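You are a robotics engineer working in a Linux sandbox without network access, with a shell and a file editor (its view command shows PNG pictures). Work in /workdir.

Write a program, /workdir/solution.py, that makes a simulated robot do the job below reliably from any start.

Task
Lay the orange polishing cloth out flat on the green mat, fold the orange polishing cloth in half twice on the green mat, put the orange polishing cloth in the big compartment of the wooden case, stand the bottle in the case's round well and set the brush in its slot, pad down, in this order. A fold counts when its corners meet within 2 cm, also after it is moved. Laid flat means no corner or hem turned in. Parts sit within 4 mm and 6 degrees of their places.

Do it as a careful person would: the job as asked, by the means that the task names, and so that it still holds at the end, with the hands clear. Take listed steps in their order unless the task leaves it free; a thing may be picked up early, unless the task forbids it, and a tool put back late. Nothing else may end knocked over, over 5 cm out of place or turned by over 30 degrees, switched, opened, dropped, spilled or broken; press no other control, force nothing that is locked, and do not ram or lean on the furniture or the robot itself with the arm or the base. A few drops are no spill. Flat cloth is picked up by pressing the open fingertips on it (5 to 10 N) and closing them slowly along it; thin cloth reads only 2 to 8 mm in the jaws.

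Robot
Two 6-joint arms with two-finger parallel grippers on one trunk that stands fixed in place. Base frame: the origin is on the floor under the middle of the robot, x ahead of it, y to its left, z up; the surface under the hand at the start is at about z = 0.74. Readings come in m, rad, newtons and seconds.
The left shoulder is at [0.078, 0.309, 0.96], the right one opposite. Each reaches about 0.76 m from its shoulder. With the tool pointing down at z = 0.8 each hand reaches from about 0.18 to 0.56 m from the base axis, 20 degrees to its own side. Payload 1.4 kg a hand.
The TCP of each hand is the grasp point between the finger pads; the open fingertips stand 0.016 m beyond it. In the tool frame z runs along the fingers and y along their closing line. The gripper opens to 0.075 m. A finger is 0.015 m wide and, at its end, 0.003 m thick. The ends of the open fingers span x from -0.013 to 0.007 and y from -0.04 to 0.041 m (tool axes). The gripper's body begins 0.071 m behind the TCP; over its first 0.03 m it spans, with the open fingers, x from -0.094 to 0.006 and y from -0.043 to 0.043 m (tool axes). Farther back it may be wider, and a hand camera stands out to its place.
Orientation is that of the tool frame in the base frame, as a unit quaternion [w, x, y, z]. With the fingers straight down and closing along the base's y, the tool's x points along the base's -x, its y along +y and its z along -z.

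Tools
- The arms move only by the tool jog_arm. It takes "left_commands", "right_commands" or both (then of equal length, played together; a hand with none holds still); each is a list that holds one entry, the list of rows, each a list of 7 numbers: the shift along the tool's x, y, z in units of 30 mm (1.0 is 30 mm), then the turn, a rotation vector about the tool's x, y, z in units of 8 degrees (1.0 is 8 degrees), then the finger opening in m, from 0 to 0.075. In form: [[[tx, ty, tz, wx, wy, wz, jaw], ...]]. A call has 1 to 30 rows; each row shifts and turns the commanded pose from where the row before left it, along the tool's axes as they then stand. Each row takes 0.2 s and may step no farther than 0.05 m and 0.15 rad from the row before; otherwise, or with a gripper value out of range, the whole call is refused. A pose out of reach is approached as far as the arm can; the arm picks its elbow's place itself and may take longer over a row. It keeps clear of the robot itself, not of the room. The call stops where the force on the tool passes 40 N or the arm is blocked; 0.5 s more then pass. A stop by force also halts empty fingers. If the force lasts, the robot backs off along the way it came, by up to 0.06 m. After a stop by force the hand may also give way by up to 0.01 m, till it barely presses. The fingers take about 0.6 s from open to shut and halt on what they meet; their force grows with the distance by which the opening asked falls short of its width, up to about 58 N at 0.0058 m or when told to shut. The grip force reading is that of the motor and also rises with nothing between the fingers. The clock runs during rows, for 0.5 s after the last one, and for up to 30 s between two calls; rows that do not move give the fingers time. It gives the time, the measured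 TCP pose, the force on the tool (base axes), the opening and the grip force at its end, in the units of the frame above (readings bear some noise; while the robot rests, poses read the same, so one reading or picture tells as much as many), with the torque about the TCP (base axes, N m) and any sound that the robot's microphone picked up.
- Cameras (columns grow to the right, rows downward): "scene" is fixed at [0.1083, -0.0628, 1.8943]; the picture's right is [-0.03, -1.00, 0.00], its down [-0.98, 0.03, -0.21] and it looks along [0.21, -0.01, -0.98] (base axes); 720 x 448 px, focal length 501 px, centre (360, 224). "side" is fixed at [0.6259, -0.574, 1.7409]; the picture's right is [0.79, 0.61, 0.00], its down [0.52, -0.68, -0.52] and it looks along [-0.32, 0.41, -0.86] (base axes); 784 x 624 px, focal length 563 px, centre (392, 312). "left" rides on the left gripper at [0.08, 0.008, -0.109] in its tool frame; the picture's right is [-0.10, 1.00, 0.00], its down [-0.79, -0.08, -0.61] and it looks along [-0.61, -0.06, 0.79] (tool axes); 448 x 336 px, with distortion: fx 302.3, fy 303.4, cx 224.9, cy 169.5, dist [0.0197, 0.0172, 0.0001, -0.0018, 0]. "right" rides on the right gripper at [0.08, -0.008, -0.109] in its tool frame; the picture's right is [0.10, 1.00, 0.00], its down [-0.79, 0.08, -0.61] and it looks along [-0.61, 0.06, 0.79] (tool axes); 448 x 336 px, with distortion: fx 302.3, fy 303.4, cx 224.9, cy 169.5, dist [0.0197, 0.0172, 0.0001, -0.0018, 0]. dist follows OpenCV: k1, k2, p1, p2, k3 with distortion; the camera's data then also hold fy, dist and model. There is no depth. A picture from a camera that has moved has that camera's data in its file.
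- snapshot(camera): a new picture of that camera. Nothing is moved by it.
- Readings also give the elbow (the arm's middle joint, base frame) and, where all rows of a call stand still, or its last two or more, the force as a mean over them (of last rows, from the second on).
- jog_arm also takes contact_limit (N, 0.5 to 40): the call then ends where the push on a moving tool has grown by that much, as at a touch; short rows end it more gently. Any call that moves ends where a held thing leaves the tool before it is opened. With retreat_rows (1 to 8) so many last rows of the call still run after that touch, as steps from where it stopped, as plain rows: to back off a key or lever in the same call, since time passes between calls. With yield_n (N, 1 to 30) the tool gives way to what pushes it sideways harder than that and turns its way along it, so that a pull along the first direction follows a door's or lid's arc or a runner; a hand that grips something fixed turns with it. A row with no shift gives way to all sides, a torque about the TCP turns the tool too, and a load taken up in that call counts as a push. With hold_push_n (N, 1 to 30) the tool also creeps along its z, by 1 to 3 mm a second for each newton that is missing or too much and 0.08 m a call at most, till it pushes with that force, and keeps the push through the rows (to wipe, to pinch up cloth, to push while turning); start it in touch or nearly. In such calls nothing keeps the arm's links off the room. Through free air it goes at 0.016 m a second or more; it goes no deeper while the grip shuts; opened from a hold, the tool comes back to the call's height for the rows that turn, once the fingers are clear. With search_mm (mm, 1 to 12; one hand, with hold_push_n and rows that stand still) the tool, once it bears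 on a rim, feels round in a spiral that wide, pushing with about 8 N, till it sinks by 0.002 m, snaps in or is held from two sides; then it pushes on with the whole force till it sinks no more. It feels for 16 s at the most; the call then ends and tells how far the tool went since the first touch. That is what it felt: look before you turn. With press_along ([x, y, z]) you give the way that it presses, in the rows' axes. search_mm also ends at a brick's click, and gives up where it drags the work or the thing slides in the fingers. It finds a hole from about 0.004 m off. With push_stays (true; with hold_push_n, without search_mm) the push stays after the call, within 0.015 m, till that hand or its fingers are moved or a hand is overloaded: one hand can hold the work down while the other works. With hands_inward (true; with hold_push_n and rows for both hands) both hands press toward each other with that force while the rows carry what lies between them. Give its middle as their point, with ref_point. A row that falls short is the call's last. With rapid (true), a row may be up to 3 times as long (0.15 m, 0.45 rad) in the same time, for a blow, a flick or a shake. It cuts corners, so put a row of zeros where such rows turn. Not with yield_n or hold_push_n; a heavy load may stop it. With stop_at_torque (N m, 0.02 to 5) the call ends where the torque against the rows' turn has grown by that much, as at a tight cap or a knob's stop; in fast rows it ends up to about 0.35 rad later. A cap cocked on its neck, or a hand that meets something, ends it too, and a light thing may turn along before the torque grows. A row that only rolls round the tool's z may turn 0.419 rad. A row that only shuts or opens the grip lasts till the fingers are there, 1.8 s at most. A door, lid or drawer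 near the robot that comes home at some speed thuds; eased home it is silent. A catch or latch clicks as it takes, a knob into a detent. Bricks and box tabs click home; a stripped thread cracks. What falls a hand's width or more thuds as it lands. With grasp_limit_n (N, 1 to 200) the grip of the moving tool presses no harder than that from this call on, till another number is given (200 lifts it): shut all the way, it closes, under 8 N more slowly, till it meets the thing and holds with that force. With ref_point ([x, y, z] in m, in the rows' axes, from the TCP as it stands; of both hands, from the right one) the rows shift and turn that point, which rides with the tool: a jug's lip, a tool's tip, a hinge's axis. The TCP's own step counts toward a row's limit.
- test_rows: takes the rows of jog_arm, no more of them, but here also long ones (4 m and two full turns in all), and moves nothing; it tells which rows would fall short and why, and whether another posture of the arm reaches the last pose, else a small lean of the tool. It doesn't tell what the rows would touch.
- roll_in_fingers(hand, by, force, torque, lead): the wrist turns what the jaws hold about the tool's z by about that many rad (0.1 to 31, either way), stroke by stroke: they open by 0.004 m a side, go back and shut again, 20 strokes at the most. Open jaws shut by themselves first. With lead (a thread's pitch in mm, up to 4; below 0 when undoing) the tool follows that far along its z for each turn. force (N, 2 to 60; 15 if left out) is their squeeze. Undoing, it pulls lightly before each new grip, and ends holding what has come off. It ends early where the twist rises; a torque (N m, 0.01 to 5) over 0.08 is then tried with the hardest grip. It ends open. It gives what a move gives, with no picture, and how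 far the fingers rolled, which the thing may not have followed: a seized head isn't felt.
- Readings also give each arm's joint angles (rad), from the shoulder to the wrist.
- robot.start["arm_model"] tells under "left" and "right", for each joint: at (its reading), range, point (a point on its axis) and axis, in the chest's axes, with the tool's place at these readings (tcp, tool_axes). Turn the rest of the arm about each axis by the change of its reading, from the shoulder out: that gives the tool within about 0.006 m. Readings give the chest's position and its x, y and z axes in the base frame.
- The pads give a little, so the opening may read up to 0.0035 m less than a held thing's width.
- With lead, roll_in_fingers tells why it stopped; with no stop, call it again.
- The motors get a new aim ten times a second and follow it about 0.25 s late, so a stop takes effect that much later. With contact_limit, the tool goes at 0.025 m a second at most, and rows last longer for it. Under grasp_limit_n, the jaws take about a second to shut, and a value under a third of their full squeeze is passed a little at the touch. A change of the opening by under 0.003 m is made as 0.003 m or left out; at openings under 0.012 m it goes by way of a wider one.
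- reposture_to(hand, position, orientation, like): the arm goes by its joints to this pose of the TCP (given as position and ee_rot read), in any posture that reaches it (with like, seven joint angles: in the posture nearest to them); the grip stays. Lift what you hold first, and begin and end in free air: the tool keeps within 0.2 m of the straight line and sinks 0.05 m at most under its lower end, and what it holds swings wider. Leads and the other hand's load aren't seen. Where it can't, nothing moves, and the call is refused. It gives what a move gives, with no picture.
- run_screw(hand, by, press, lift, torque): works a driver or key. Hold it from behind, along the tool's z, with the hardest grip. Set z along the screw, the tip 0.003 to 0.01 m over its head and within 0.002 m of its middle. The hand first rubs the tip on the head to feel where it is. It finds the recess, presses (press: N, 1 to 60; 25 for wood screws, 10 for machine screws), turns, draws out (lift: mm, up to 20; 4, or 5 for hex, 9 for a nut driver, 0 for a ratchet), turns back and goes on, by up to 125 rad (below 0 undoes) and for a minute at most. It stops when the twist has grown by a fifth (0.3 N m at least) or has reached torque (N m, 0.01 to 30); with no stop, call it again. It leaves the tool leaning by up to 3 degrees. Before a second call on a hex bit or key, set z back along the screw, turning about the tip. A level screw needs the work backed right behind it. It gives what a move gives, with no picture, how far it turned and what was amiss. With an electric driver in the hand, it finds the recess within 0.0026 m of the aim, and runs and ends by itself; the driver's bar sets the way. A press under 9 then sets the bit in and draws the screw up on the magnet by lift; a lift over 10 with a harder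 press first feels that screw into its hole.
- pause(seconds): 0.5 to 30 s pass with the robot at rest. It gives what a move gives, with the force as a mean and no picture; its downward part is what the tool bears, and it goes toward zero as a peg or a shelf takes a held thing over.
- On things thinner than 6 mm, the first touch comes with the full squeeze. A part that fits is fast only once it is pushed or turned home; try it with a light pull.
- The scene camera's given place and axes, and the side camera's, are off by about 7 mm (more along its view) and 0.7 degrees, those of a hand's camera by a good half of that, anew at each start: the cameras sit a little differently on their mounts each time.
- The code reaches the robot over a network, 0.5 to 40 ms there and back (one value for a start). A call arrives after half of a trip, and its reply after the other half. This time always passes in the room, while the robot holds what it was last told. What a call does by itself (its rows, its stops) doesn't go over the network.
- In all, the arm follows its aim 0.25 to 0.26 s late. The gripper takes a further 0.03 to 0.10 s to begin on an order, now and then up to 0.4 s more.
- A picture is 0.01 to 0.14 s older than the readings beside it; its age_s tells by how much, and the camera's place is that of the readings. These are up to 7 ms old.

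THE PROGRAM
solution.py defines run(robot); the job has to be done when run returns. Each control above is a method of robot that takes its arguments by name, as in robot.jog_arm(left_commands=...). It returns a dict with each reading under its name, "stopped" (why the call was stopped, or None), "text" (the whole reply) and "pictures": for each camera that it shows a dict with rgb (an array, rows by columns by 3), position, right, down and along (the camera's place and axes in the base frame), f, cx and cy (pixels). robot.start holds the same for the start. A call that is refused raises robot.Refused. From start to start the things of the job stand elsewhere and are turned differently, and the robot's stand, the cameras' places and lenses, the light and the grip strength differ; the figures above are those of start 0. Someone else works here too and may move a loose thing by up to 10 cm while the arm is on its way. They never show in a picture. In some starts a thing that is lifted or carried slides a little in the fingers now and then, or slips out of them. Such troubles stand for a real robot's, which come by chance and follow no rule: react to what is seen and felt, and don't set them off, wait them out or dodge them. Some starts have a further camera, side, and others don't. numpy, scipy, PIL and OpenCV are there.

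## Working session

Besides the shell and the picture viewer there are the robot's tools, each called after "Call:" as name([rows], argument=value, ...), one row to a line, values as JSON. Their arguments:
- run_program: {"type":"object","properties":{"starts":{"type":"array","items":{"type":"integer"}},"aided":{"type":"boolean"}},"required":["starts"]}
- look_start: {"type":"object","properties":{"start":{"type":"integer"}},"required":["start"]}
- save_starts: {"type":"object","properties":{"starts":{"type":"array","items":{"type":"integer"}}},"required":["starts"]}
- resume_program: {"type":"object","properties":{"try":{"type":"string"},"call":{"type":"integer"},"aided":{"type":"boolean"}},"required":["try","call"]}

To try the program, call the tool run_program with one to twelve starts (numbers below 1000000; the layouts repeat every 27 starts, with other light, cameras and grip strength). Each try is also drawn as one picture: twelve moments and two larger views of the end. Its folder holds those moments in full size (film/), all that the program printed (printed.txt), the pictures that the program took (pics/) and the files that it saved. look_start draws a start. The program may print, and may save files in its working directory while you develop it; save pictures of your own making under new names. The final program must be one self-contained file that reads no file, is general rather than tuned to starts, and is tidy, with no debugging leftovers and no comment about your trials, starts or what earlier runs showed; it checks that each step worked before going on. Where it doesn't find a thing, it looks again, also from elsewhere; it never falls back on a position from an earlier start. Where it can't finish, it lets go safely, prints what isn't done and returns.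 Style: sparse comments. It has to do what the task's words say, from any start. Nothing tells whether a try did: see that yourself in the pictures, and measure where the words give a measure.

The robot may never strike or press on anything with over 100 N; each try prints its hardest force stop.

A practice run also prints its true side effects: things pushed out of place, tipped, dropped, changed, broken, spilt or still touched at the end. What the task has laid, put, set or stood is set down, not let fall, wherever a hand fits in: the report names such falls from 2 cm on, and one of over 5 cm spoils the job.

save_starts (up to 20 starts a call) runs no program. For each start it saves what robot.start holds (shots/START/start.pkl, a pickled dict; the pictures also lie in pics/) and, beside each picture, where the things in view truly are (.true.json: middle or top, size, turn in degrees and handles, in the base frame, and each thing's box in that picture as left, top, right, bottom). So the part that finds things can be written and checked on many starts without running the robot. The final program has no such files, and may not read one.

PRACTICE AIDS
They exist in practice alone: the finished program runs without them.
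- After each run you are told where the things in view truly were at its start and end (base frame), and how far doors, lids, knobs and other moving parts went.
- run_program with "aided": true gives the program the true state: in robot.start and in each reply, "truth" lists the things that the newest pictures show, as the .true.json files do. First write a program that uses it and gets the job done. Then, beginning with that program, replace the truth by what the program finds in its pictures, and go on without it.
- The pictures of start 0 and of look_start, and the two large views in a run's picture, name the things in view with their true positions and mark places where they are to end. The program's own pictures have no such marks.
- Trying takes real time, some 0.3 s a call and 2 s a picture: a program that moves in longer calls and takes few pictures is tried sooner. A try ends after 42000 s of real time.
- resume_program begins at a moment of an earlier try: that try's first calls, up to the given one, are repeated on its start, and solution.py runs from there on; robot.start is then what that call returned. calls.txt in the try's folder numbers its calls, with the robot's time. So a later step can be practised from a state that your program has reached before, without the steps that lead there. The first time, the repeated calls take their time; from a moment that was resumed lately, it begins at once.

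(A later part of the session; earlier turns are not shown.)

```bash
cd /workdir && ls && ls src && wc -l src/*.py | tail -100 | sort -n | tail -15 && cat src/e_fold.py
```

```text
pics
runs
shots
solution.py
src
src_bak_060
src_bak_108
src_bak_127
src_bak_128
src_bak_136
src_bak_161
src_bak_166
start0
tools
view
a_core.py
b_hands.py
c_see.py
d_spread.py
dev.py
e_fold.py
exp1.py
exp10.py
exp11.py
exp12.py
exp13.py
exp14.py
exp15.py
exp16.py
exp17.py
exp18.py
exp19.py
exp2.py
exp20.py
exp21.py
exp22.py
exp23.py
exp24.py
exp25.py
exp26.py
exp27.py
exp28.py
exp29.py
exp3.py
exp30.py
exp31.py
exp32.py
exp33.py
exp34.py
exp35.py
exp36.py
exp37.py
exp38.py
exp4.py
exp40.py
exp41.py
exp42.py
exp43.py
exp44.py
exp45.py
exp46.py
exp47.py
exp48.py
exp49.py
exp5.py
exp50.py
exp51.py
exp52.py
exp53.py
exp54.py
exp55.py
exp56.py
exp57.py
exp58.py
exp59.py
exp6.py
exp60.py
exp61.py
exp62.py
exp63.py
exp64.py
exp65.py
exp66.py
exp7.py
exp70.py
exp71.py
exp72.py
exp73.py
exp74.py
exp75.py
exp76.py
exp77.py
exp78.py
exp79.py
exp8.py
exp80.py
exp9.py
exp_cal.py
f_things.py
full.py
g_stow.py
h_run.py
k.py
kin0.py
old_fold.py
x_book.py
x_flip.py
x_util.py
    60 src/exp3.py
    61 src/x_book.py
    64 src/exp56.py
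    66 src/exp27.py
    72 src/exp38.py
   107 src/dev.py
   135 src/c_see.py
   167 src/old_fold.py
   191 src/f_things.py
   214 src/b_hands.py
   234 src/e_fold.py
   237 src/g_stow.py
   335 src/d_spread.py
   650 src/a_core.py
  4762 total


# ---------------------------------------------------------------- folding and packing the cloth

FOUR_LAYERS = 0.002
BRINK = (-0.04, 0.07), (-0.015, 0.04), (0.03, 0.028)
QUARTER, TILT, LEAN, NEAR = 0.076, 0.47, 0.58, 0.016
RAMP = ((-0.2, 0.15, 0.3), (-0.2, 0.12, 0.45), (-0.16, 0.108, 0.5), (-0.12, 0.092, 0.55), (-0.075, 0.07, 0.6),
        (-0.035, 0.048, 0.68), (0, 0.036, 0.68))
END, PSI, STAG = 0.06, 0.95, 0.004  # DEV
GP, LE2, LE3 = 0.036, 0.7, 0.7  # DEV


def unmoved(view, shape):
    """Whether a hand's camera still finds the cloth where the survey did."""
    cloth, bare = (view.sample(mask, shape.grid.points(0.004)) > 0.5 for mask in cloth_pixels(view))
    depth = shape.depth()
    steep = np.linalg.norm(shape.grid.xy - view.pos[:2], axis=-1) < 1.6 * (view.pos[2] - TABLE)
    wrong = steep & bare & (depth > 0.012) | largest(steep & cloth) & (depth < -0.015) & (depth > -0.035)
    if wrong.sum() * shape.grid.step ** 2 > 1e-4: print('   unmoved', int(wrong.sum() * shape.grid.step ** 2 * 1e6)); _moved.append((view.__dict__, shape.mask, shape.grid.origin)); pickle.dump(_moved, open('moved.pkl', 'wb'))  # DEV
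    return wrong.sum() * shape.grid.step ** 2 < 0.0005


def halved(rig, places):
    """Raises the ridge a little and tells whether the cloth then reaches equally far on both sides of each hand."""
    rig.move({arm: tipped(xy, 0.03, R) for arm, (xy, R) in places.items()}, speed=0.08, rest=1)
    spans = []
    for arm in places:
        view, grip, yaw = rig.look(arm), tip(arm)[:2], facing(arm.pose[1])
        for side in (1, -1):
            points = np.array([[at(grip + t * way(yaw) + s * way(yaw + side * np.pi / 2), 0.002)
                                for s in np.arange(0.07, 0.135, 0.001)] for t in np.arange(0, 0.025, 0.003)])
            spans.append(0.07 + 0.001 * np.median(view.sample(cloth_pixels(view)[0], points).sum(1)))
        keep(rig, 'tent', [view]); c = (own(rig)[:, :2] - grip) @ rot([0, 0, yaw])[:2, :2]; c = c[c[:, 0] < 0.1]; c = c[np.argsort(-c[:, 1])]; print('  [%d] tent' % rig.robot.n, arm.side[0], mm(spans[-2:]), 'true', mm(c[:, 1]), mm(c[:, 0]), 'w', mm(arm.width * 10))  # DEV
    return np.ptp(spans) < 0.012


def take_middle(rig, shape):
    """Each hand pinches the cloth's middle line halfway between the centre and the hem."""
    corners = shape.box()[0]
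    hems = {side: (corners[1, side] + corners[-1, side]) / 2 for side in (1, -1)}
    centre, across = (hems[1] + hems[-1]) / 2, unit(hems[1] - hems[-1])
    centre = (rim(shape, centre, across) + rim(shape, centre, -across)) / 2
    places = {arm: (centre + arm.sign * QUARTER * across, tool(heading(-arm.sign * across), TILT)) for arm in rig.arms}
    if min(arm.margin(tipped(xy, 0, R)) for arm, (xy, R) in places.items()) < 0.04:
        near = {arm: corners[-1, arm.sign] + 0.014 * np.array([1, -arm.sign]) for arm in rig.arms}
        stroke(rig, {arm: (xy, xy + [-0.022, 0.004]) for arm, xy in near.items()})
        raise Setback("the cloth was out of reach")
    must(rig.swing({arm: tipped(xy + arm.sign * 0.04 * across, 0.06, R) for arm, (xy, R) in places.items()}, jaw=GAP))
    must(all(unmoved(rig.look(arm), shape) for arm in places), "the cloth has been moved")
    if not (pinch(rig, places, ease=0.019) and halved(rig, places)):
        iron(rig, places)
        raise Setback("the pinch missed the middle")
    say(rig, 'pinched')  # DEV


def pair(rig, path, **options):
    """Moves the two hands that hold the crease through (middle, height, yaw, gap, shut, lean, roll). `shut` turns them
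    like the covers of a book, `lean` parts their bodies and `roll` inclines both to the left."""
    def pose(arm, middle, height, yaw, gap, shut=0.0, lean=0.0, roll=0.0, dip=0.0):
        frame = rot([0, 0, yaw]) @ rot([0, dip, 0]) @ rot([-roll, 0, 0])
        offset = frame @ [0, arm.sign * gap / 2, -arm.sign * STAG * roll / 1.36]
        R = frame @ tool(arm.sign * (shut - np.pi / 2), TILT, -arm.sign * lean)
        return tipped(middle + offset[:2], height + offset[2], R)

    must(rig.move({arm: [pose(arm, *step) for step in path] for arm in rig.arms}, **options))


def fold(rig, shape):
    """The cloth is lifted by its middle line, which halves it. The hands keep their hold on the crease, close
    the strip like a book and lay it down."""
    mat, (left, right) = rig.mat, rig.arms
    ordered(rig)  # DEV
    take_middle(rig, shape)
    gap, middle, yaw = between(rig), (tip(left) + tip(right))[:2] / 2, mat.yaw
    x = np.clip(mat.local([0.44, 0])[0], -0.078, 0.0)
    spot = mat.point(x, np.clip(-mat.centre[1], -0.04, 0.06))
    pair(rig, [(middle - [0.01, 0], 0.06, yaw, gap), (spot, 0.14, yaw, gap)], speed=0.1)
    pair(rig, [(spot, 0.16, yaw, np.hypot(NEAR * np.sin(shut), gap * np.cos(shut)), shut, LEAN * (shut / 1.57) ** 1.1, 0, -0.06 * shut)
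               for shut in np.linspace(0, np.pi / 2, 7)], speed=0.1, rest=1)
    crease = mat.point(x, np.clip(-mat.centre[1], 0.02, END))
    ramp = [(crease + s * way(yaw + np.pi / 2), height, yaw, NEAR, np.pi / 2, LEAN, roll, max(s, -0.1)) for s, height, roll in RAMP]
    pair(rig, ramp[:1], speed=0.12, rest=2)
    rel(rig, 'shut', yaw)  # DEV
    pair(rig, ramp[1:], speed=0.12, rest=1)
    rel(rig, 'down', yaw)  # DEV
    unclasp(rig, [right], 0.01)
    p, R = right.aim
    rig.move({right: [(p - 0.03 * R[:, 2], R), (p - 0.08 * R[:, 2] - 0.03 * mat.R[:, 1], R)]}, speed=0.08)
    rel(rig, 'right', yaw)  # DEV
    rig.park(right)
    centre = crease - 0.05 * way(yaw + np.pi / 2)
    turn = [(centre + t * np.array([max(0, -0.052 - x), 0.01]) + 0.07 * way(yaw + t * PSI + np.pi / 2), yaw + t * PSI)
            for t in np.linspace(0, 1, 6)]
    must(rig.move({left: [nearest(rig, left, xy, 0.012, tool(yaw, TILT, -0.9)) for xy, yaw in turn]}, speed=0.08, rest=1))
    crease, yaw = turn[-1]
    rel(rig, 'turn', yaw, left)  # DEV
    unclasp(rig, [left], 0.01)
    lead(rig, left, crease, yaw, TILT, [(0.035, 0.02, -0.8), (0.06, 0.08, -0.6)], speed=0.08)
    rel(rig, 'free', yaw, left)  # DEV


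def rim(shape, centre, outward):
    """The middle of the outline's side that faces this way."""
    d = shape.ring - centre
    far = (d @ outward)[(np.abs(cross(d, outward)) < 0.03) & (d @ outward > 0.03)]
    must(len(far), "the cloth has been moved")
    return centre + np.median(far) * outward


def wedge(rig, shape, centre, yaw, stack):
    """One finger of the left hand bears on the folded cloth while the other wedges under its crease, which runs along
    `yaw` to the left of the centre. Unlike a pinch, this takes all layers."""
    arm, gap, outward = rig.left, GP, way(yaw + np.pi / 2)
    inner = centre + 0.035 * outward

    def closing(width, tilt, rise=0.0):
        lean = np.arcsin(min(stack / (width + 0.003), 0.55))
        R, toe = tool(yaw, tilt, -lean), np.array([min(0.005, 0.04 * tilt - 0.003), -width / 2, TIP])
        return (at(inner, min(stack, np.sin(lean) * (width + 0.003)) + rise) - R @ toe, R), toe

    def bearing(width, push):
        pose, toe = closing(width, tilt)
        return arm.pressing(pose, push, toe)

    tilt = max(np.arange(0, 0.65, 0.05), key=lambda t: min(0.12, *(arm.margin(closing(w, t)[0]) for w in (gap, 0.006))))
    must(arm.margin(closing(gap, tilt)[0]) > 0.03, "the cloth is out of reach")
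    must(hover(rig, {arm: (inner, tool(yaw, tilt))}, gap))
    view = rig.look(arm)
    must(unmoved(view, shape), "the cloth has been moved")
    inner = rim(Shape([view], Grid(inner, 0.06, 0.0005), height=stack), centre, outward) - (gap - 0.008) * outward
    must(rig.move({arm: [closing(gap, tilt, rise)[0] for rise in (0.04, 0.006)]}, speed=0.1))
    rig.send({arm: [(bearing(gap, push), gap) for push in (0, 2.5, 5, 5)]
              + [(bearing(width, 5), width) for width in np.arange(gap - 0.004, 0.011, -0.004)]
              + [(bearing(0.006, 5), 0)] * 2})
    rel(rig, 'wedged %.2f w%d' % (tilt, arm.width * 1e4), yaw + np.pi / 2, arm)  # DEV
    if not (clasps(arm) and arm.width > FOUR_LAYERS):
        arm.holding = 0.0
        rig.send({arm: [(bearing(width, 2.5), width) for width in np.linspace(0.006, gap, 5)]})
        rig.move({arm: closing(gap, tilt, 0.03)[0]}, speed=0.1)
        raise Setback("the left hand did not get under all layers")
    return inner, tilt


def lead(rig, arm, origin, yaw, tilt, path, speed=0.1, rest=0):
    """Takes a hand, a crease along `yaw` in its jaws, through (shift to the left, height, lean)."""
    poses = [nearest(rig, arm, origin + s * way(yaw + np.pi / 2), height, tool(yaw, tilt, lean))
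             for s, height, lean in path]
    must(rig.move({arm: poses}, speed=speed, rest=rest))


def pack(rig, shape):
    """The cloth hangs flat from the upright hand; its tail is drawn over the bay's wall to keep all layers taut."""
    centre, yaw, _ = shape.misfit(SQUARE)
    yaw = wrap(yaw - PSI, np.pi / 2) + PSI - np.pi / 2
    crease, tilt = wedge(rig, shape, centre, yaw, 0.006)
    lead(rig, rig.left, crease, yaw, tilt, [(-0.005, 0.03, -0.3), (-0.03, 0.08, 0), (-0.06, 0.125, 0), (-0.06, 0.17, 0)])
    bay, yaw = rig.case.point(BAY), heading(rig.case.R[:, 1]) - np.pi / 2
    lead(rig, rig.left, bay, yaw, tilt, [(0.11, 0.17, 0), (0.11, 0.13, 0)], speed=0.15, rest=2)
    rel(rig, 'hang', yaw, rig.left)  # DEV
    lead(rig, rig.left, bay, yaw, tilt, [(0.075, 0.105, 0.1), (0.03, 0.075, 0.4), (-0.005, 0.05, 0.7), (-0.03, 0.03, LE3),
                               (-0.046, 0.022, LE3)], rest=1)
    rel(rig, 'bay', yaw, rig.left)  # DEV
    unclasp(rig, [rig.left], 0.018)
    lead(rig, rig.left, bay, yaw, tilt, [(-0.058, 0.03, LE3), (-0.078, 0.052, LE3), (-0.078, 0.1, 0.5)], speed=0.08)


def on_case(rig):
    """The cloth in or on the case, whose wood is of its hue but darker."""
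    rig.left.jaw = OPEN
    view = inspect(rig, rig.left, at(rig.case.point(BAY), FLOOR), 0.24)
    keep(rig, 'bay', [view])  # DEV
    return Shape([view], Grid(rig.case.point((0, 0)), 0.24, 0.001), height=FLOOR + 0.004, dimmest=-0.55)


def is_packed(rig):
    shape = on_case(rig)
    if shape.area > 0.001: print('   bay', spreadof(rig), mm(shape.misfit(SQUARE)[2]), mm(np.ptp(shape.ring, axis=0)), mm(np.abs([rig.case.local(xy) - BAY for xy in shape.ring]).max(0)))  # DEV
    return shape.fits(SQUARE, 0.014) and max(np.abs(rig.case.local(xy) - BAY).max() for xy in shape.ring) < 0.083


def fetch(rig):
    """Takes hold of the cloth if it lies in the case or on top of it."""
    arm = rig.left
    for _ in range(3):
        rig.park()
        on_table = survey(rig).area
        shape = on_case(rig)
        in_bay = np.abs((shape.grid.xy - rig.case.point(BAY)) @ rig.case.R[:2, :2]).max(-1) < 0.045
        if shape.area > 0.001 and shape.depth()[in_bay].max() > 0.02:
            spot = shape.deepest(in_bay), FLOOR
        elif shape.area > 0.001 and on_table < 0.003 and shape.depth().max() > 0.015:
            spot = shape.deepest(), RIM
        else:
            return False
        if take_top(rig, [arm], *spot):
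            return True
        release(rig, [arm])
    return False


def advance(rig, step, shape, size):
    """Tries the step, and again if the cloth is left as it was; returns the outline that comes of it."""
    for _ in range(3):
        try:
            step(rig, shape)
            done = True
        except Setback as setback:
            print('  setback', step.__name__, setback)  # DEV
            must(not any(arm.holding for arm in rig.arms), setback)
            done = False
        release(rig, rig.arms)
        shape = survey(rig)
        say(rig, step.__name__ + ' %s' % (mm([shape.misfit(z)[2] for z in (FLAT, STRIP, SQUARE)]) if shape.area > 0.001 else None))  # DEV
        if shape.area > 0.001: print('   spread', spreadof(rig), 'extents', mm(cv2.minAreaRect(shape.ring.astype(np.float32))[1]), 'yaw %.2f' % shape.misfit(size)[1])  # DEV
        if done or not shape.fits(size, 0.012):
            break
    return shape


def fold_and_pack(rig):
    for attempt in range(10):
        try:
            shape = advance(rig, fold, spread(rig, attempt > 0), FLAT)
            must(shape.fits(SQUARE, 0.011), "the folds are askew")
            locate_case(rig)
            advance(rig, pack, shape, SQUARE)
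            must(is_packed(rig), "the cloth does not lie folded in the case")
            return
        except Setback as setback:
            print("Spreading the cloth anew:", setback)
        if not any(arm.holding for arm in rig.arms):
            fetch(rig)
    raise Failed("the cloth would not stay folded")
```

```bash
cd /workdir && cat src_bak_166/e_fold.py && cat src/exp77.py
```

```text
# ---------------------------------------------------------------- folding and packing the cloth

FOUR_LAYERS = 0.002
BRINK = (-0.04, 0.07), (-0.015, 0.04), (0.03, 0.028)
G1, E1, I1, P1, G2, E2, P2, D2 = 0.046, 0.019, 0.02, 6.0, 0.046, 0.019, 9.0, 0.0  # DEV
TURN, SY = 0.8, -0.05  # DEV
BEND2, RUN2, TRAIL2, HB2 = 0.08, 0.02, 0.1, 0.035  # DEV
TRIAL = False  # DEV
GP, LE2, LE3 = 0.036, 0.7, 0.7  # DEV


def unmoved(view, shape):
    """Whether a hand's camera still finds the cloth where the survey did."""
    cloth, bare = (view.sample(mask, shape.grid.points(0.004)) > 0.5 for mask in cloth_pixels(view))
    depth = shape.depth()
    steep = np.linalg.norm(shape.grid.xy - view.pos[:2], axis=-1) < 1.6 * (view.pos[2] - TABLE)
    wrong = steep & bare & (depth > 0.012) | largest(steep & cloth) & (depth < -0.015) & (depth > -0.035)
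    if wrong.sum() * shape.grid.step ** 2 > 1e-4: print('   unmoved', int(wrong.sum() * shape.grid.step ** 2 * 1e6)); _moved.append((view.__dict__, shape.mask, shape.grid.origin)); pickle.dump(_moved, open('moved.pkl', 'wb'))  # DEV
    return wrong.sum() * shape.grid.step ** 2 < 0.0005


def halved(rig, places):
    """Raises the ridge a little and tells whether the cloth then reaches equally far on both sides of each hand."""
    rig.move({arm: tipped(xy, 0.03, R) for arm, (xy, R) in places.items()}, speed=0.08, rest=1)
    spans = []
    for arm in places:
        view, grip, yaw = rig.look(arm), tip(arm)[:2], facing(arm.pose[1])
        for side in (1, -1):
            points = np.array([[at(grip + t * way(yaw) + s * way(yaw + side * np.pi / 2), 0.002)
                                for s in np.arange(0.07, 0.135, 0.001)] for t in np.arange(0, 0.025, 0.003)])
            spans.append(0.07 + 0.001 * np.median(view.sample(cloth_pixels(view)[0], points).sum(1)))
        keep(rig, 'tent', [view]); c = (own(rig)[:, :2] - grip) @ rot([0, 0, yaw])[:2, :2]; c = c[c[:, 0] < 0.1]; c = c[np.argsort(-c[:, 1])]; print('  [%d] tent' % rig.robot.n, arm.side[0], mm(spans[-2:]), 'true', mm(c[:, 1]), mm(c[:, 0]), 'w', mm(arm.width * 10))  # DEV
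    return np.ptp(spans) < 0.012


def fold_once(rig, shape):
    """Both hands lift the cloth by its middle line and draw it over the table's edge, one half on the other."""
    mat, places = rig.mat, {}
    corners = shape.box()[0]
    hems = {side: (corners[1, side] + corners[-1, side]) / 2 for side in (1, -1)}
    centre, across = (hems[1] + hems[-1]) / 2, unit(hems[1] - hems[-1])
    yaw = heading(across) - np.pi / 2
    for arm in rig.arms:
        xy = rim(shape, centre, arm.sign * across) - arm.sign * I1 * across
        R = pinch_tool(rig, arm, xy, yaw - arm.sign * np.pi / 2, 0.1, 0.25, rig.home(rig.other(arm)), [0])
        if R is None:
            near = {arm: corners[-1, arm.sign] + 0.014 * np.array([1, -arm.sign]) for arm in rig.arms}
            stroke(rig, {arm: (xy, xy + [-0.022, 0.004]) for arm, xy in near.items()})
            raise Setback("the cloth was out of reach")
        print('   TOOL %s %.2f %.2f' % (arm.side, facing(R) - yaw, np.arccos(-R[2, 2])))  # DEV
        places[arm] = xy, R
    must(hover(rig, places, G1) and all(unmoved(rig.look(arm), shape) for arm in places), "the cloth has been moved")
    if not (pinch(rig, places, G1, P1, ease=E1) and halved(rig, places)) or TRIAL:
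        iron(rig, places)
        raise Setback("the pinch missed the middle")
    say(rig, 'pinched1')  # DEV
    span, middle = between(rig), (tip(rig.left) + tip(rig.right))[:2] / 2

    def go(*path, **options):
        must(rig.move({arm: [nearest(rig, arm, xy + arm.sign * span / 2 * way(course + np.pi / 2), height,
                                     rot([0, 0, course - yaw]) @ R) for xy, height, course in path]
                       for arm, (_, R) in places.items()}, **options))

    def along(x, *path, **options):
        go(*[(mat.point(x + s, lane(rig)), height, mat.yaw) for s, height in path], **options)

    crease = np.clip(mat.local([0.48, 0])[0], -0.02, 0.1) - 0.015
    go((middle, 0.06, yaw), (middle, 0.14, yaw), speed=0.1)
    along(rig.edge, *[(s, 0.14) for s in np.linspace(0.12, -0.045, 5)], rest=2)
    shot(rig, 'side' if 'side' in rig.fixed else 'scene', 'g'); say(rig, 'hang1')  # DEV
    along(rig.edge, *BRINK, (crease - rig.edge - 0.02, 0.022), (crease - rig.edge, 0.008), speed=0.12, rest=1)
    shot(rig, rig.right, 'g'); say(rig, 'down1')  # DEV
    rig.left.holding = rig.right.holding = 0.0
    along(crease, (0.012, 0.008), speed=0.06, jaw=0.02, rest=2)
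    along(crease, (0.045, 0.01), speed=0.06, jaw=OPEN)
    shot(rig, rig.right, 'g')  # DEV
    along(crease, (0.055, 0.05), speed=0.08)


def rim(shape, centre, outward):
    """The middle of the outline's side that faces this way."""
    d = shape.ring - centre
    far = (d @ outward)[(np.abs(cross(d, outward)) < 0.03) & (d @ outward > 0.03)]
    must(len(far), "the cloth has been moved")
    return centre + np.median(far) * outward


def wedge(rig, shape, centre, yaw, stack):
    """One finger of the left hand bears on the folded cloth while the other wedges under its crease, which runs along
    `yaw` to the left of the centre. Unlike a pinch, this takes all layers."""
    arm, gap, outward = rig.left, GP, way(yaw + np.pi / 2)
    inner = centre + 0.035 * outward

    def closing(width, tilt, rise=0.0):
        lean = np.arcsin(min(stack / (width + 0.003), 0.55))
        R, toe = tool(yaw, tilt, -lean), np.array([min(0.005, 0.04 * tilt - 0.003), -width / 2, TIP])
        return (at(inner, min(stack, np.sin(lean) * (width + 0.003)) + rise) - R @ toe, R), toe

    def bearing(width, push):
        pose, toe = closing(width, tilt)
        return arm.pressing(pose, push, toe)

    tilt = max(np.arange(0, 0.65, 0.05), key=lambda t: min(0.12, *(arm.margin(closing(w, t)[0]) for w in (gap, 0.006))))
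    must(arm.margin(closing(gap, tilt)[0]) > 0.03, "the cloth is out of reach")
    must(hover(rig, {arm: (inner, tool(yaw, tilt))}, gap))
    view = rig.look(arm)
    must(unmoved(view, shape), "the cloth has been moved")
    inner = rim(Shape([view], Grid(inner, 0.06, 0.0005), height=stack), centre, outward) - (gap - 0.008) * outward
    must(rig.move({arm: [closing(gap, tilt, rise)[0] for rise in (0.04, 0.006)]}, speed=0.1))
    rig.send({arm: [(bearing(gap, push), gap) for push in (0, 2.5, 5, 5)]
              + [(bearing(width, 5), width) for width in np.arange(gap - 0.004, 0.011, -0.004)]
              + [(bearing(0.006, 5), 0)] * 2})
    shot(rig, arm, 'f'); say(rig, 'shut tilt %.2f' % tilt)  # DEV
    if not (clasps(arm) and arm.width > FOUR_LAYERS):
        arm.holding = 0.0
        rig.send({arm: [(bearing(width, 2.5), width) for width in np.linspace(0.006, gap, 5)]})
        rig.move({arm: closing(gap, tilt, 0.03)[0]}, speed=0.1)
        raise Setback("the left hand did not get under all layers")
    return inner, tilt


def fold_twice(rig, shape):
    """The right hand gathers both layers of the strip at its middle and lays half on half."""
    arm = rig.right
    centre, yaw, _ = shape.misfit(STRIP)
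    xy = centre + D2 * way(yaw)
    R = pinch_tool(rig, arm, xy, yaw, 0.1, flips=[0])
    must(R is not None, "the cloth is out of reach")
    places = {arm: (xy, R)}
    must(hover(rig, places, G2) and unmoved(rig.look(arm), shape), "the cloth has been moved")
    c0 = own(rig); order = np.lexsort((c0[:, 2], c0[:, 1] > centre[1]))  # DEV
    pinch(rig, places, G2, P2, ease=E2)
    shot(rig, arm, 'f'); checkpoint(rig); print('  [%d] shut2 tilt %.2f' % (rig.robot.n, np.arccos(-R[2, 2])), str(mm((own(rig) - c0)[order, :2].T[::-1])).replace(' ', ''), 'w', mm(arm.width * 10))  # DEV
    if not FOUR_LAYERS < arm.width < 0.005:
        iron(rig, places, OPEN, push=5)
        raise Setback("the pinch did not take both layers")
    lay_square(rig, yaw, np.arccos(min(1, -R[2, 2])))


def lead(rig, arm, origin, yaw, tilt, path, speed=0.1, rest=0):
    """Takes a hand, a crease along `yaw` in its jaws, through (shift to the left, height, lean)."""
    poses = [nearest(rig, arm, origin + s * way(yaw + np.pi / 2), height, tool(yaw, tilt, lean))
             for s, height, lean in path]
    must(rig.move({arm: poses}, speed=speed, rest=rest))


def lay_square(rig, yaw, tilt):
    mat, arm = rig.mat, rig.right

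    def go(*path, **options):
        must(rig.move({arm: [nearest(rig, arm, xy, height, tool(course + np.pi / 2, tilt, lean))
                             for xy, height, course, lean in path]}, **options))

    last = mat.yaw + TURN
    crease = mat.point(-0.05, np.clip(SY - mat.centre[1], -0.07, 0.08)) + 0.05 * way(last)
    pivot = crease - (0.11 + RUN2) * way(last) + BEND2 * way(last + np.pi / 2)
    brink = mat.point(rig.edge, mat.local(pivot)[1] - BEND2)
    go(*[(tip(arm), height, yaw - np.pi / 2, 0) for height in (0.08, 0.14)], speed=0.1)
    go(*[(w[:2], 0.14, w[2], 0) for w in np.linspace([*tip(arm)[:2], yaw - np.pi / 2],
                                                     [*(brink - 0.045 * way(mat.yaw)), mat.yaw], 9)[1:]], rest=2)
    shot(rig, arm, 'f'); say(rig, 'hang2')  # DEV
    go(*[(brink + s * way(mat.yaw), height, mat.yaw, 0.5) for s, height in BRINK],
       *[(pivot + BEND2 * way(course - np.pi / 2) + TRAIL2 * way(course), HB2, course, LE2)
         for course in np.linspace(mat.yaw, last, 7)],
       (crease, 0.016, last, LE2), speed=0.1, rest=1)
    shot(rig, arm, 'f'); say(rig, 'down2')  # DEV
    unclasp(rig, [arm], 0.022)
    go((crease + 0.03 * way(last), 0.018, last, LE2), (crease + 0.04 * way(last), 0.06, last, 0.3), speed=0.08)


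def pack(rig, shape):
    """The cloth hangs flat from the upright hand; its tail is drawn over the bay's wall to keep all layers taut."""
    centre, yaw, _ = shape.misfit(SQUARE)
    yaw = rig.mat.yaw + TURN + wrap(yaw - rig.mat.yaw - TURN, np.pi / 2) - np.pi / 2
    crease, tilt = wedge(rig, shape, centre, yaw, 0.006)
    lead(rig, rig.left, crease, yaw, tilt, [(-0.005, 0.03, -0.3), (-0.03, 0.08, 0), (-0.06, 0.125, 0), (-0.06, 0.17, 0)])
    bay, yaw = rig.case.point(BAY), heading(rig.case.R[:, 1]) - np.pi / 2
    lead(rig, rig.left, bay, yaw, tilt, [(0.11, 0.17, 0), (0.11, 0.13, 0)], speed=0.15, rest=2)
    shot(rig, rig.left, 'h'); checkpoint(rig)  # DEV
    lead(rig, rig.left, bay, yaw, tilt, [(0.075, 0.105, 0.1), (0.03, 0.075, 0.4), (-0.005, 0.05, 0.7), (-0.03, 0.03, LE3),
                               (-0.046, 0.022, LE3)], rest=1)
    unclasp(rig, [rig.left], 0.018)
    lead(rig, rig.left, bay, yaw, tilt, [(-0.058, 0.03, LE3), (-0.078, 0.052, LE3), (-0.078, 0.1, 0.5)], speed=0.08)


def on_case(rig):
    """The cloth in or on the case, whose wood is of its hue but darker."""
    rig.left.jaw = OPEN
    view = inspect(rig, rig.left, at(rig.case.point(BAY), FLOOR), 0.24)
    keep(rig, 'bay', [view])  # DEV
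    return Shape([view], Grid(rig.case.point((0, 0)), 0.24, 0.001), height=FLOOR + 0.004, dimmest=-0.55)


def is_packed(rig):
    shape = on_case(rig)
    if shape.area > 0.001: print('   bay', spreadof(rig), mm(shape.misfit(SQUARE)[2]), mm(np.ptp(shape.ring, axis=0)), mm(np.abs([rig.case.local(xy) - BAY for xy in shape.ring]).max(0)))  # DEV
    return shape.fits(SQUARE, 0.014) and max(np.abs(rig.case.local(xy) - BAY).max() for xy in shape.ring) < 0.083


def fetch(rig):
    """Takes hold of the cloth if it lies in the case or on top of it."""
    arm = rig.left
    for _ in range(3):
        rig.park()
        on_table = survey(rig).area
        shape = on_case(rig)
        in_bay = np.abs((shape.grid.xy - rig.case.point(BAY)) @ rig.case.R[:2, :2]).max(-1) < 0.045
        if shape.area > 0.001 and shape.depth()[in_bay].max() > 0.02:
            spot = shape.deepest(in_bay), FLOOR
        elif shape.area > 0.001 and on_table < 0.003 and shape.depth().max() > 0.015:
            spot = shape.deepest(), RIM
        else:
            return False
        if take_top(rig, [arm], *spot):
            return True
        release(rig, [arm])
    return False


def advance(rig, step, shape, size):
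    """Tries the step, and again if the cloth is left as it was; returns the outline that comes of it."""
    for _ in range(3):
        try:
            step(rig, shape)
            done = True
        except Setback as setback:
            print('  setback', step.__name__, setback)  # DEV
            must(not any(arm.holding for arm in rig.arms), setback)
            done = False
        release(rig, rig.arms)
        shape = survey(rig)
        say(rig, step.__name__ + ' %s' % (mm([shape.misfit(z)[2] for z in (FLAT, STRIP, SQUARE)]) if shape.area > 0.001 else None))  # DEV
        if shape.area > 0.001: print('   spread', spreadof(rig), 'extents', mm(cv2.minAreaRect(shape.ring.astype(np.float32))[1]), 'yaw %.2f' % shape.misfit(size)[1])  # DEV
        if done and size != SQUARE and shape.area > 0.001: keep(rig, 'c1' if size == FLAT else 'c2', [inspect(rig, rig.right, at(shape.centre), 0.2 if size == FLAT else 0.14)]); rig.park()  # DEV
        if done or not shape.fits(size, 0.012):
            break
    return shape


def fold_and_pack(rig):
    for attempt in range(10):
        try:
            shape = advance(rig, fold_once, spread(rig, attempt > 0), FLAT)
            must(shape.fits(STRIP, 0.011), "the first fold is askew")
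            shape = advance(rig, fold_twice, shape, STRIP)
            must(shape.fits(SQUARE, 0.011), "the second fold is askew")
            locate_case(rig)
            advance(rig, pack, shape, SQUARE)
            must(is_packed(rig), "the cloth does not lie folded in the case")
            return
        except Setback as setback:
            print("Spreading the cloth anew:", setback)
        if not any(arm.holding for arm in rig.arms):
            fetch(rig)
    raise Failed("the cloth would not stay folded")
def main(robot):
    global LIMIT
    LIMIT = 900
    rig = begin(robot)
    shape = survey(rig); say(rig, 'flat')
    mat, (left, right) = rig.mat, rig.arms
    take_middle(rig, shape)
    gap, middle, yaw = between(rig), (tip(left) + tip(right))[:2] / 2, mat.yaw
    spot = mat.point(-0.078, lane(rig))
    pair(rig, [(middle - [0.01, 0], 0.06, yaw, gap), (spot, 0.14, yaw, gap)], speed=0.1)
    shot(rig, left, 'f')
    pair(rig, [(mat.point(rig.edge + s, lane(rig)), height, yaw, gap) for s, height in ((-0.045, 0.14), *BRINK)]
         + [(mat.point(-0.045, lane(rig)), 0.02, yaw, gap), (mat.point(-0.03, lane(rig)), 0.008, yaw, gap)], speed=0.12, rest=2)
    shot(rig, left, 'f'); say(rig, 'down1')
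    left.holding = right.holding = 0
    pair(rig, [(mat.point(-0.018, lane(rig)), 0.008, yaw, gap)], speed=0.06, jaw=0.02, rest=2)
    pair(rig, [(mat.point(0.015, lane(rig)), 0.01, yaw, gap), (mat.point(0.025, lane(rig)), 0.05, yaw, gap)], speed=0.06, jaw=OPEN)
    def see(what):
        rig.park(); shape = survey(rig)
        left.jaw = OPEN
        rig.swing({left: tipped(mat.point(-0.02, lane(rig) + 0.1), 0.05, tool(-np.pi / 2, 0.5))}); shot(rig, left, 'f'); say(rig, what); rig.park()
        return shape
    shape = see('strip')
    for inset, push in ((0.009, 2.0), (0.009, 4.0)):
        c = rim(shape, shape.centre, way(yaw)) - inset * way(yaw)
        for y in (0.02, 0.06, 0.11):
          for arms in ([[left], [right]] if y < 0.06 else [rig.arms]):
            P = {arm: (c + arm.sign * y * way(yaw + np.pi / 2), tool(-arm.sign * np.pi / 2, 0.47 if y == 0.06 else 0.3)) for arm in arms}
            rig.swing({arm: tipped(xy, 0.04, R) for arm, (xy, R) in P.items()}, jaw=0.005)
            rig.move({arm: tipped(xy, 0.006, R) for arm, (xy, R) in P.items()}, speed=0.06)
            rig.send({arm: [(arm.pressing(tipped(xy, 0.002, R), f), 0.005) for f in (0, push, push, push)] for arm, (xy, R) in P.items()})
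            if y == 0.06: shot(rig, left, 'f')
            rig.move({arm: tipped(xy, 0.04, R) for arm, (xy, R) in P.items()}, speed=0.1)
            if y < 0.06: rig.park()
        shape = see('pressed')
```

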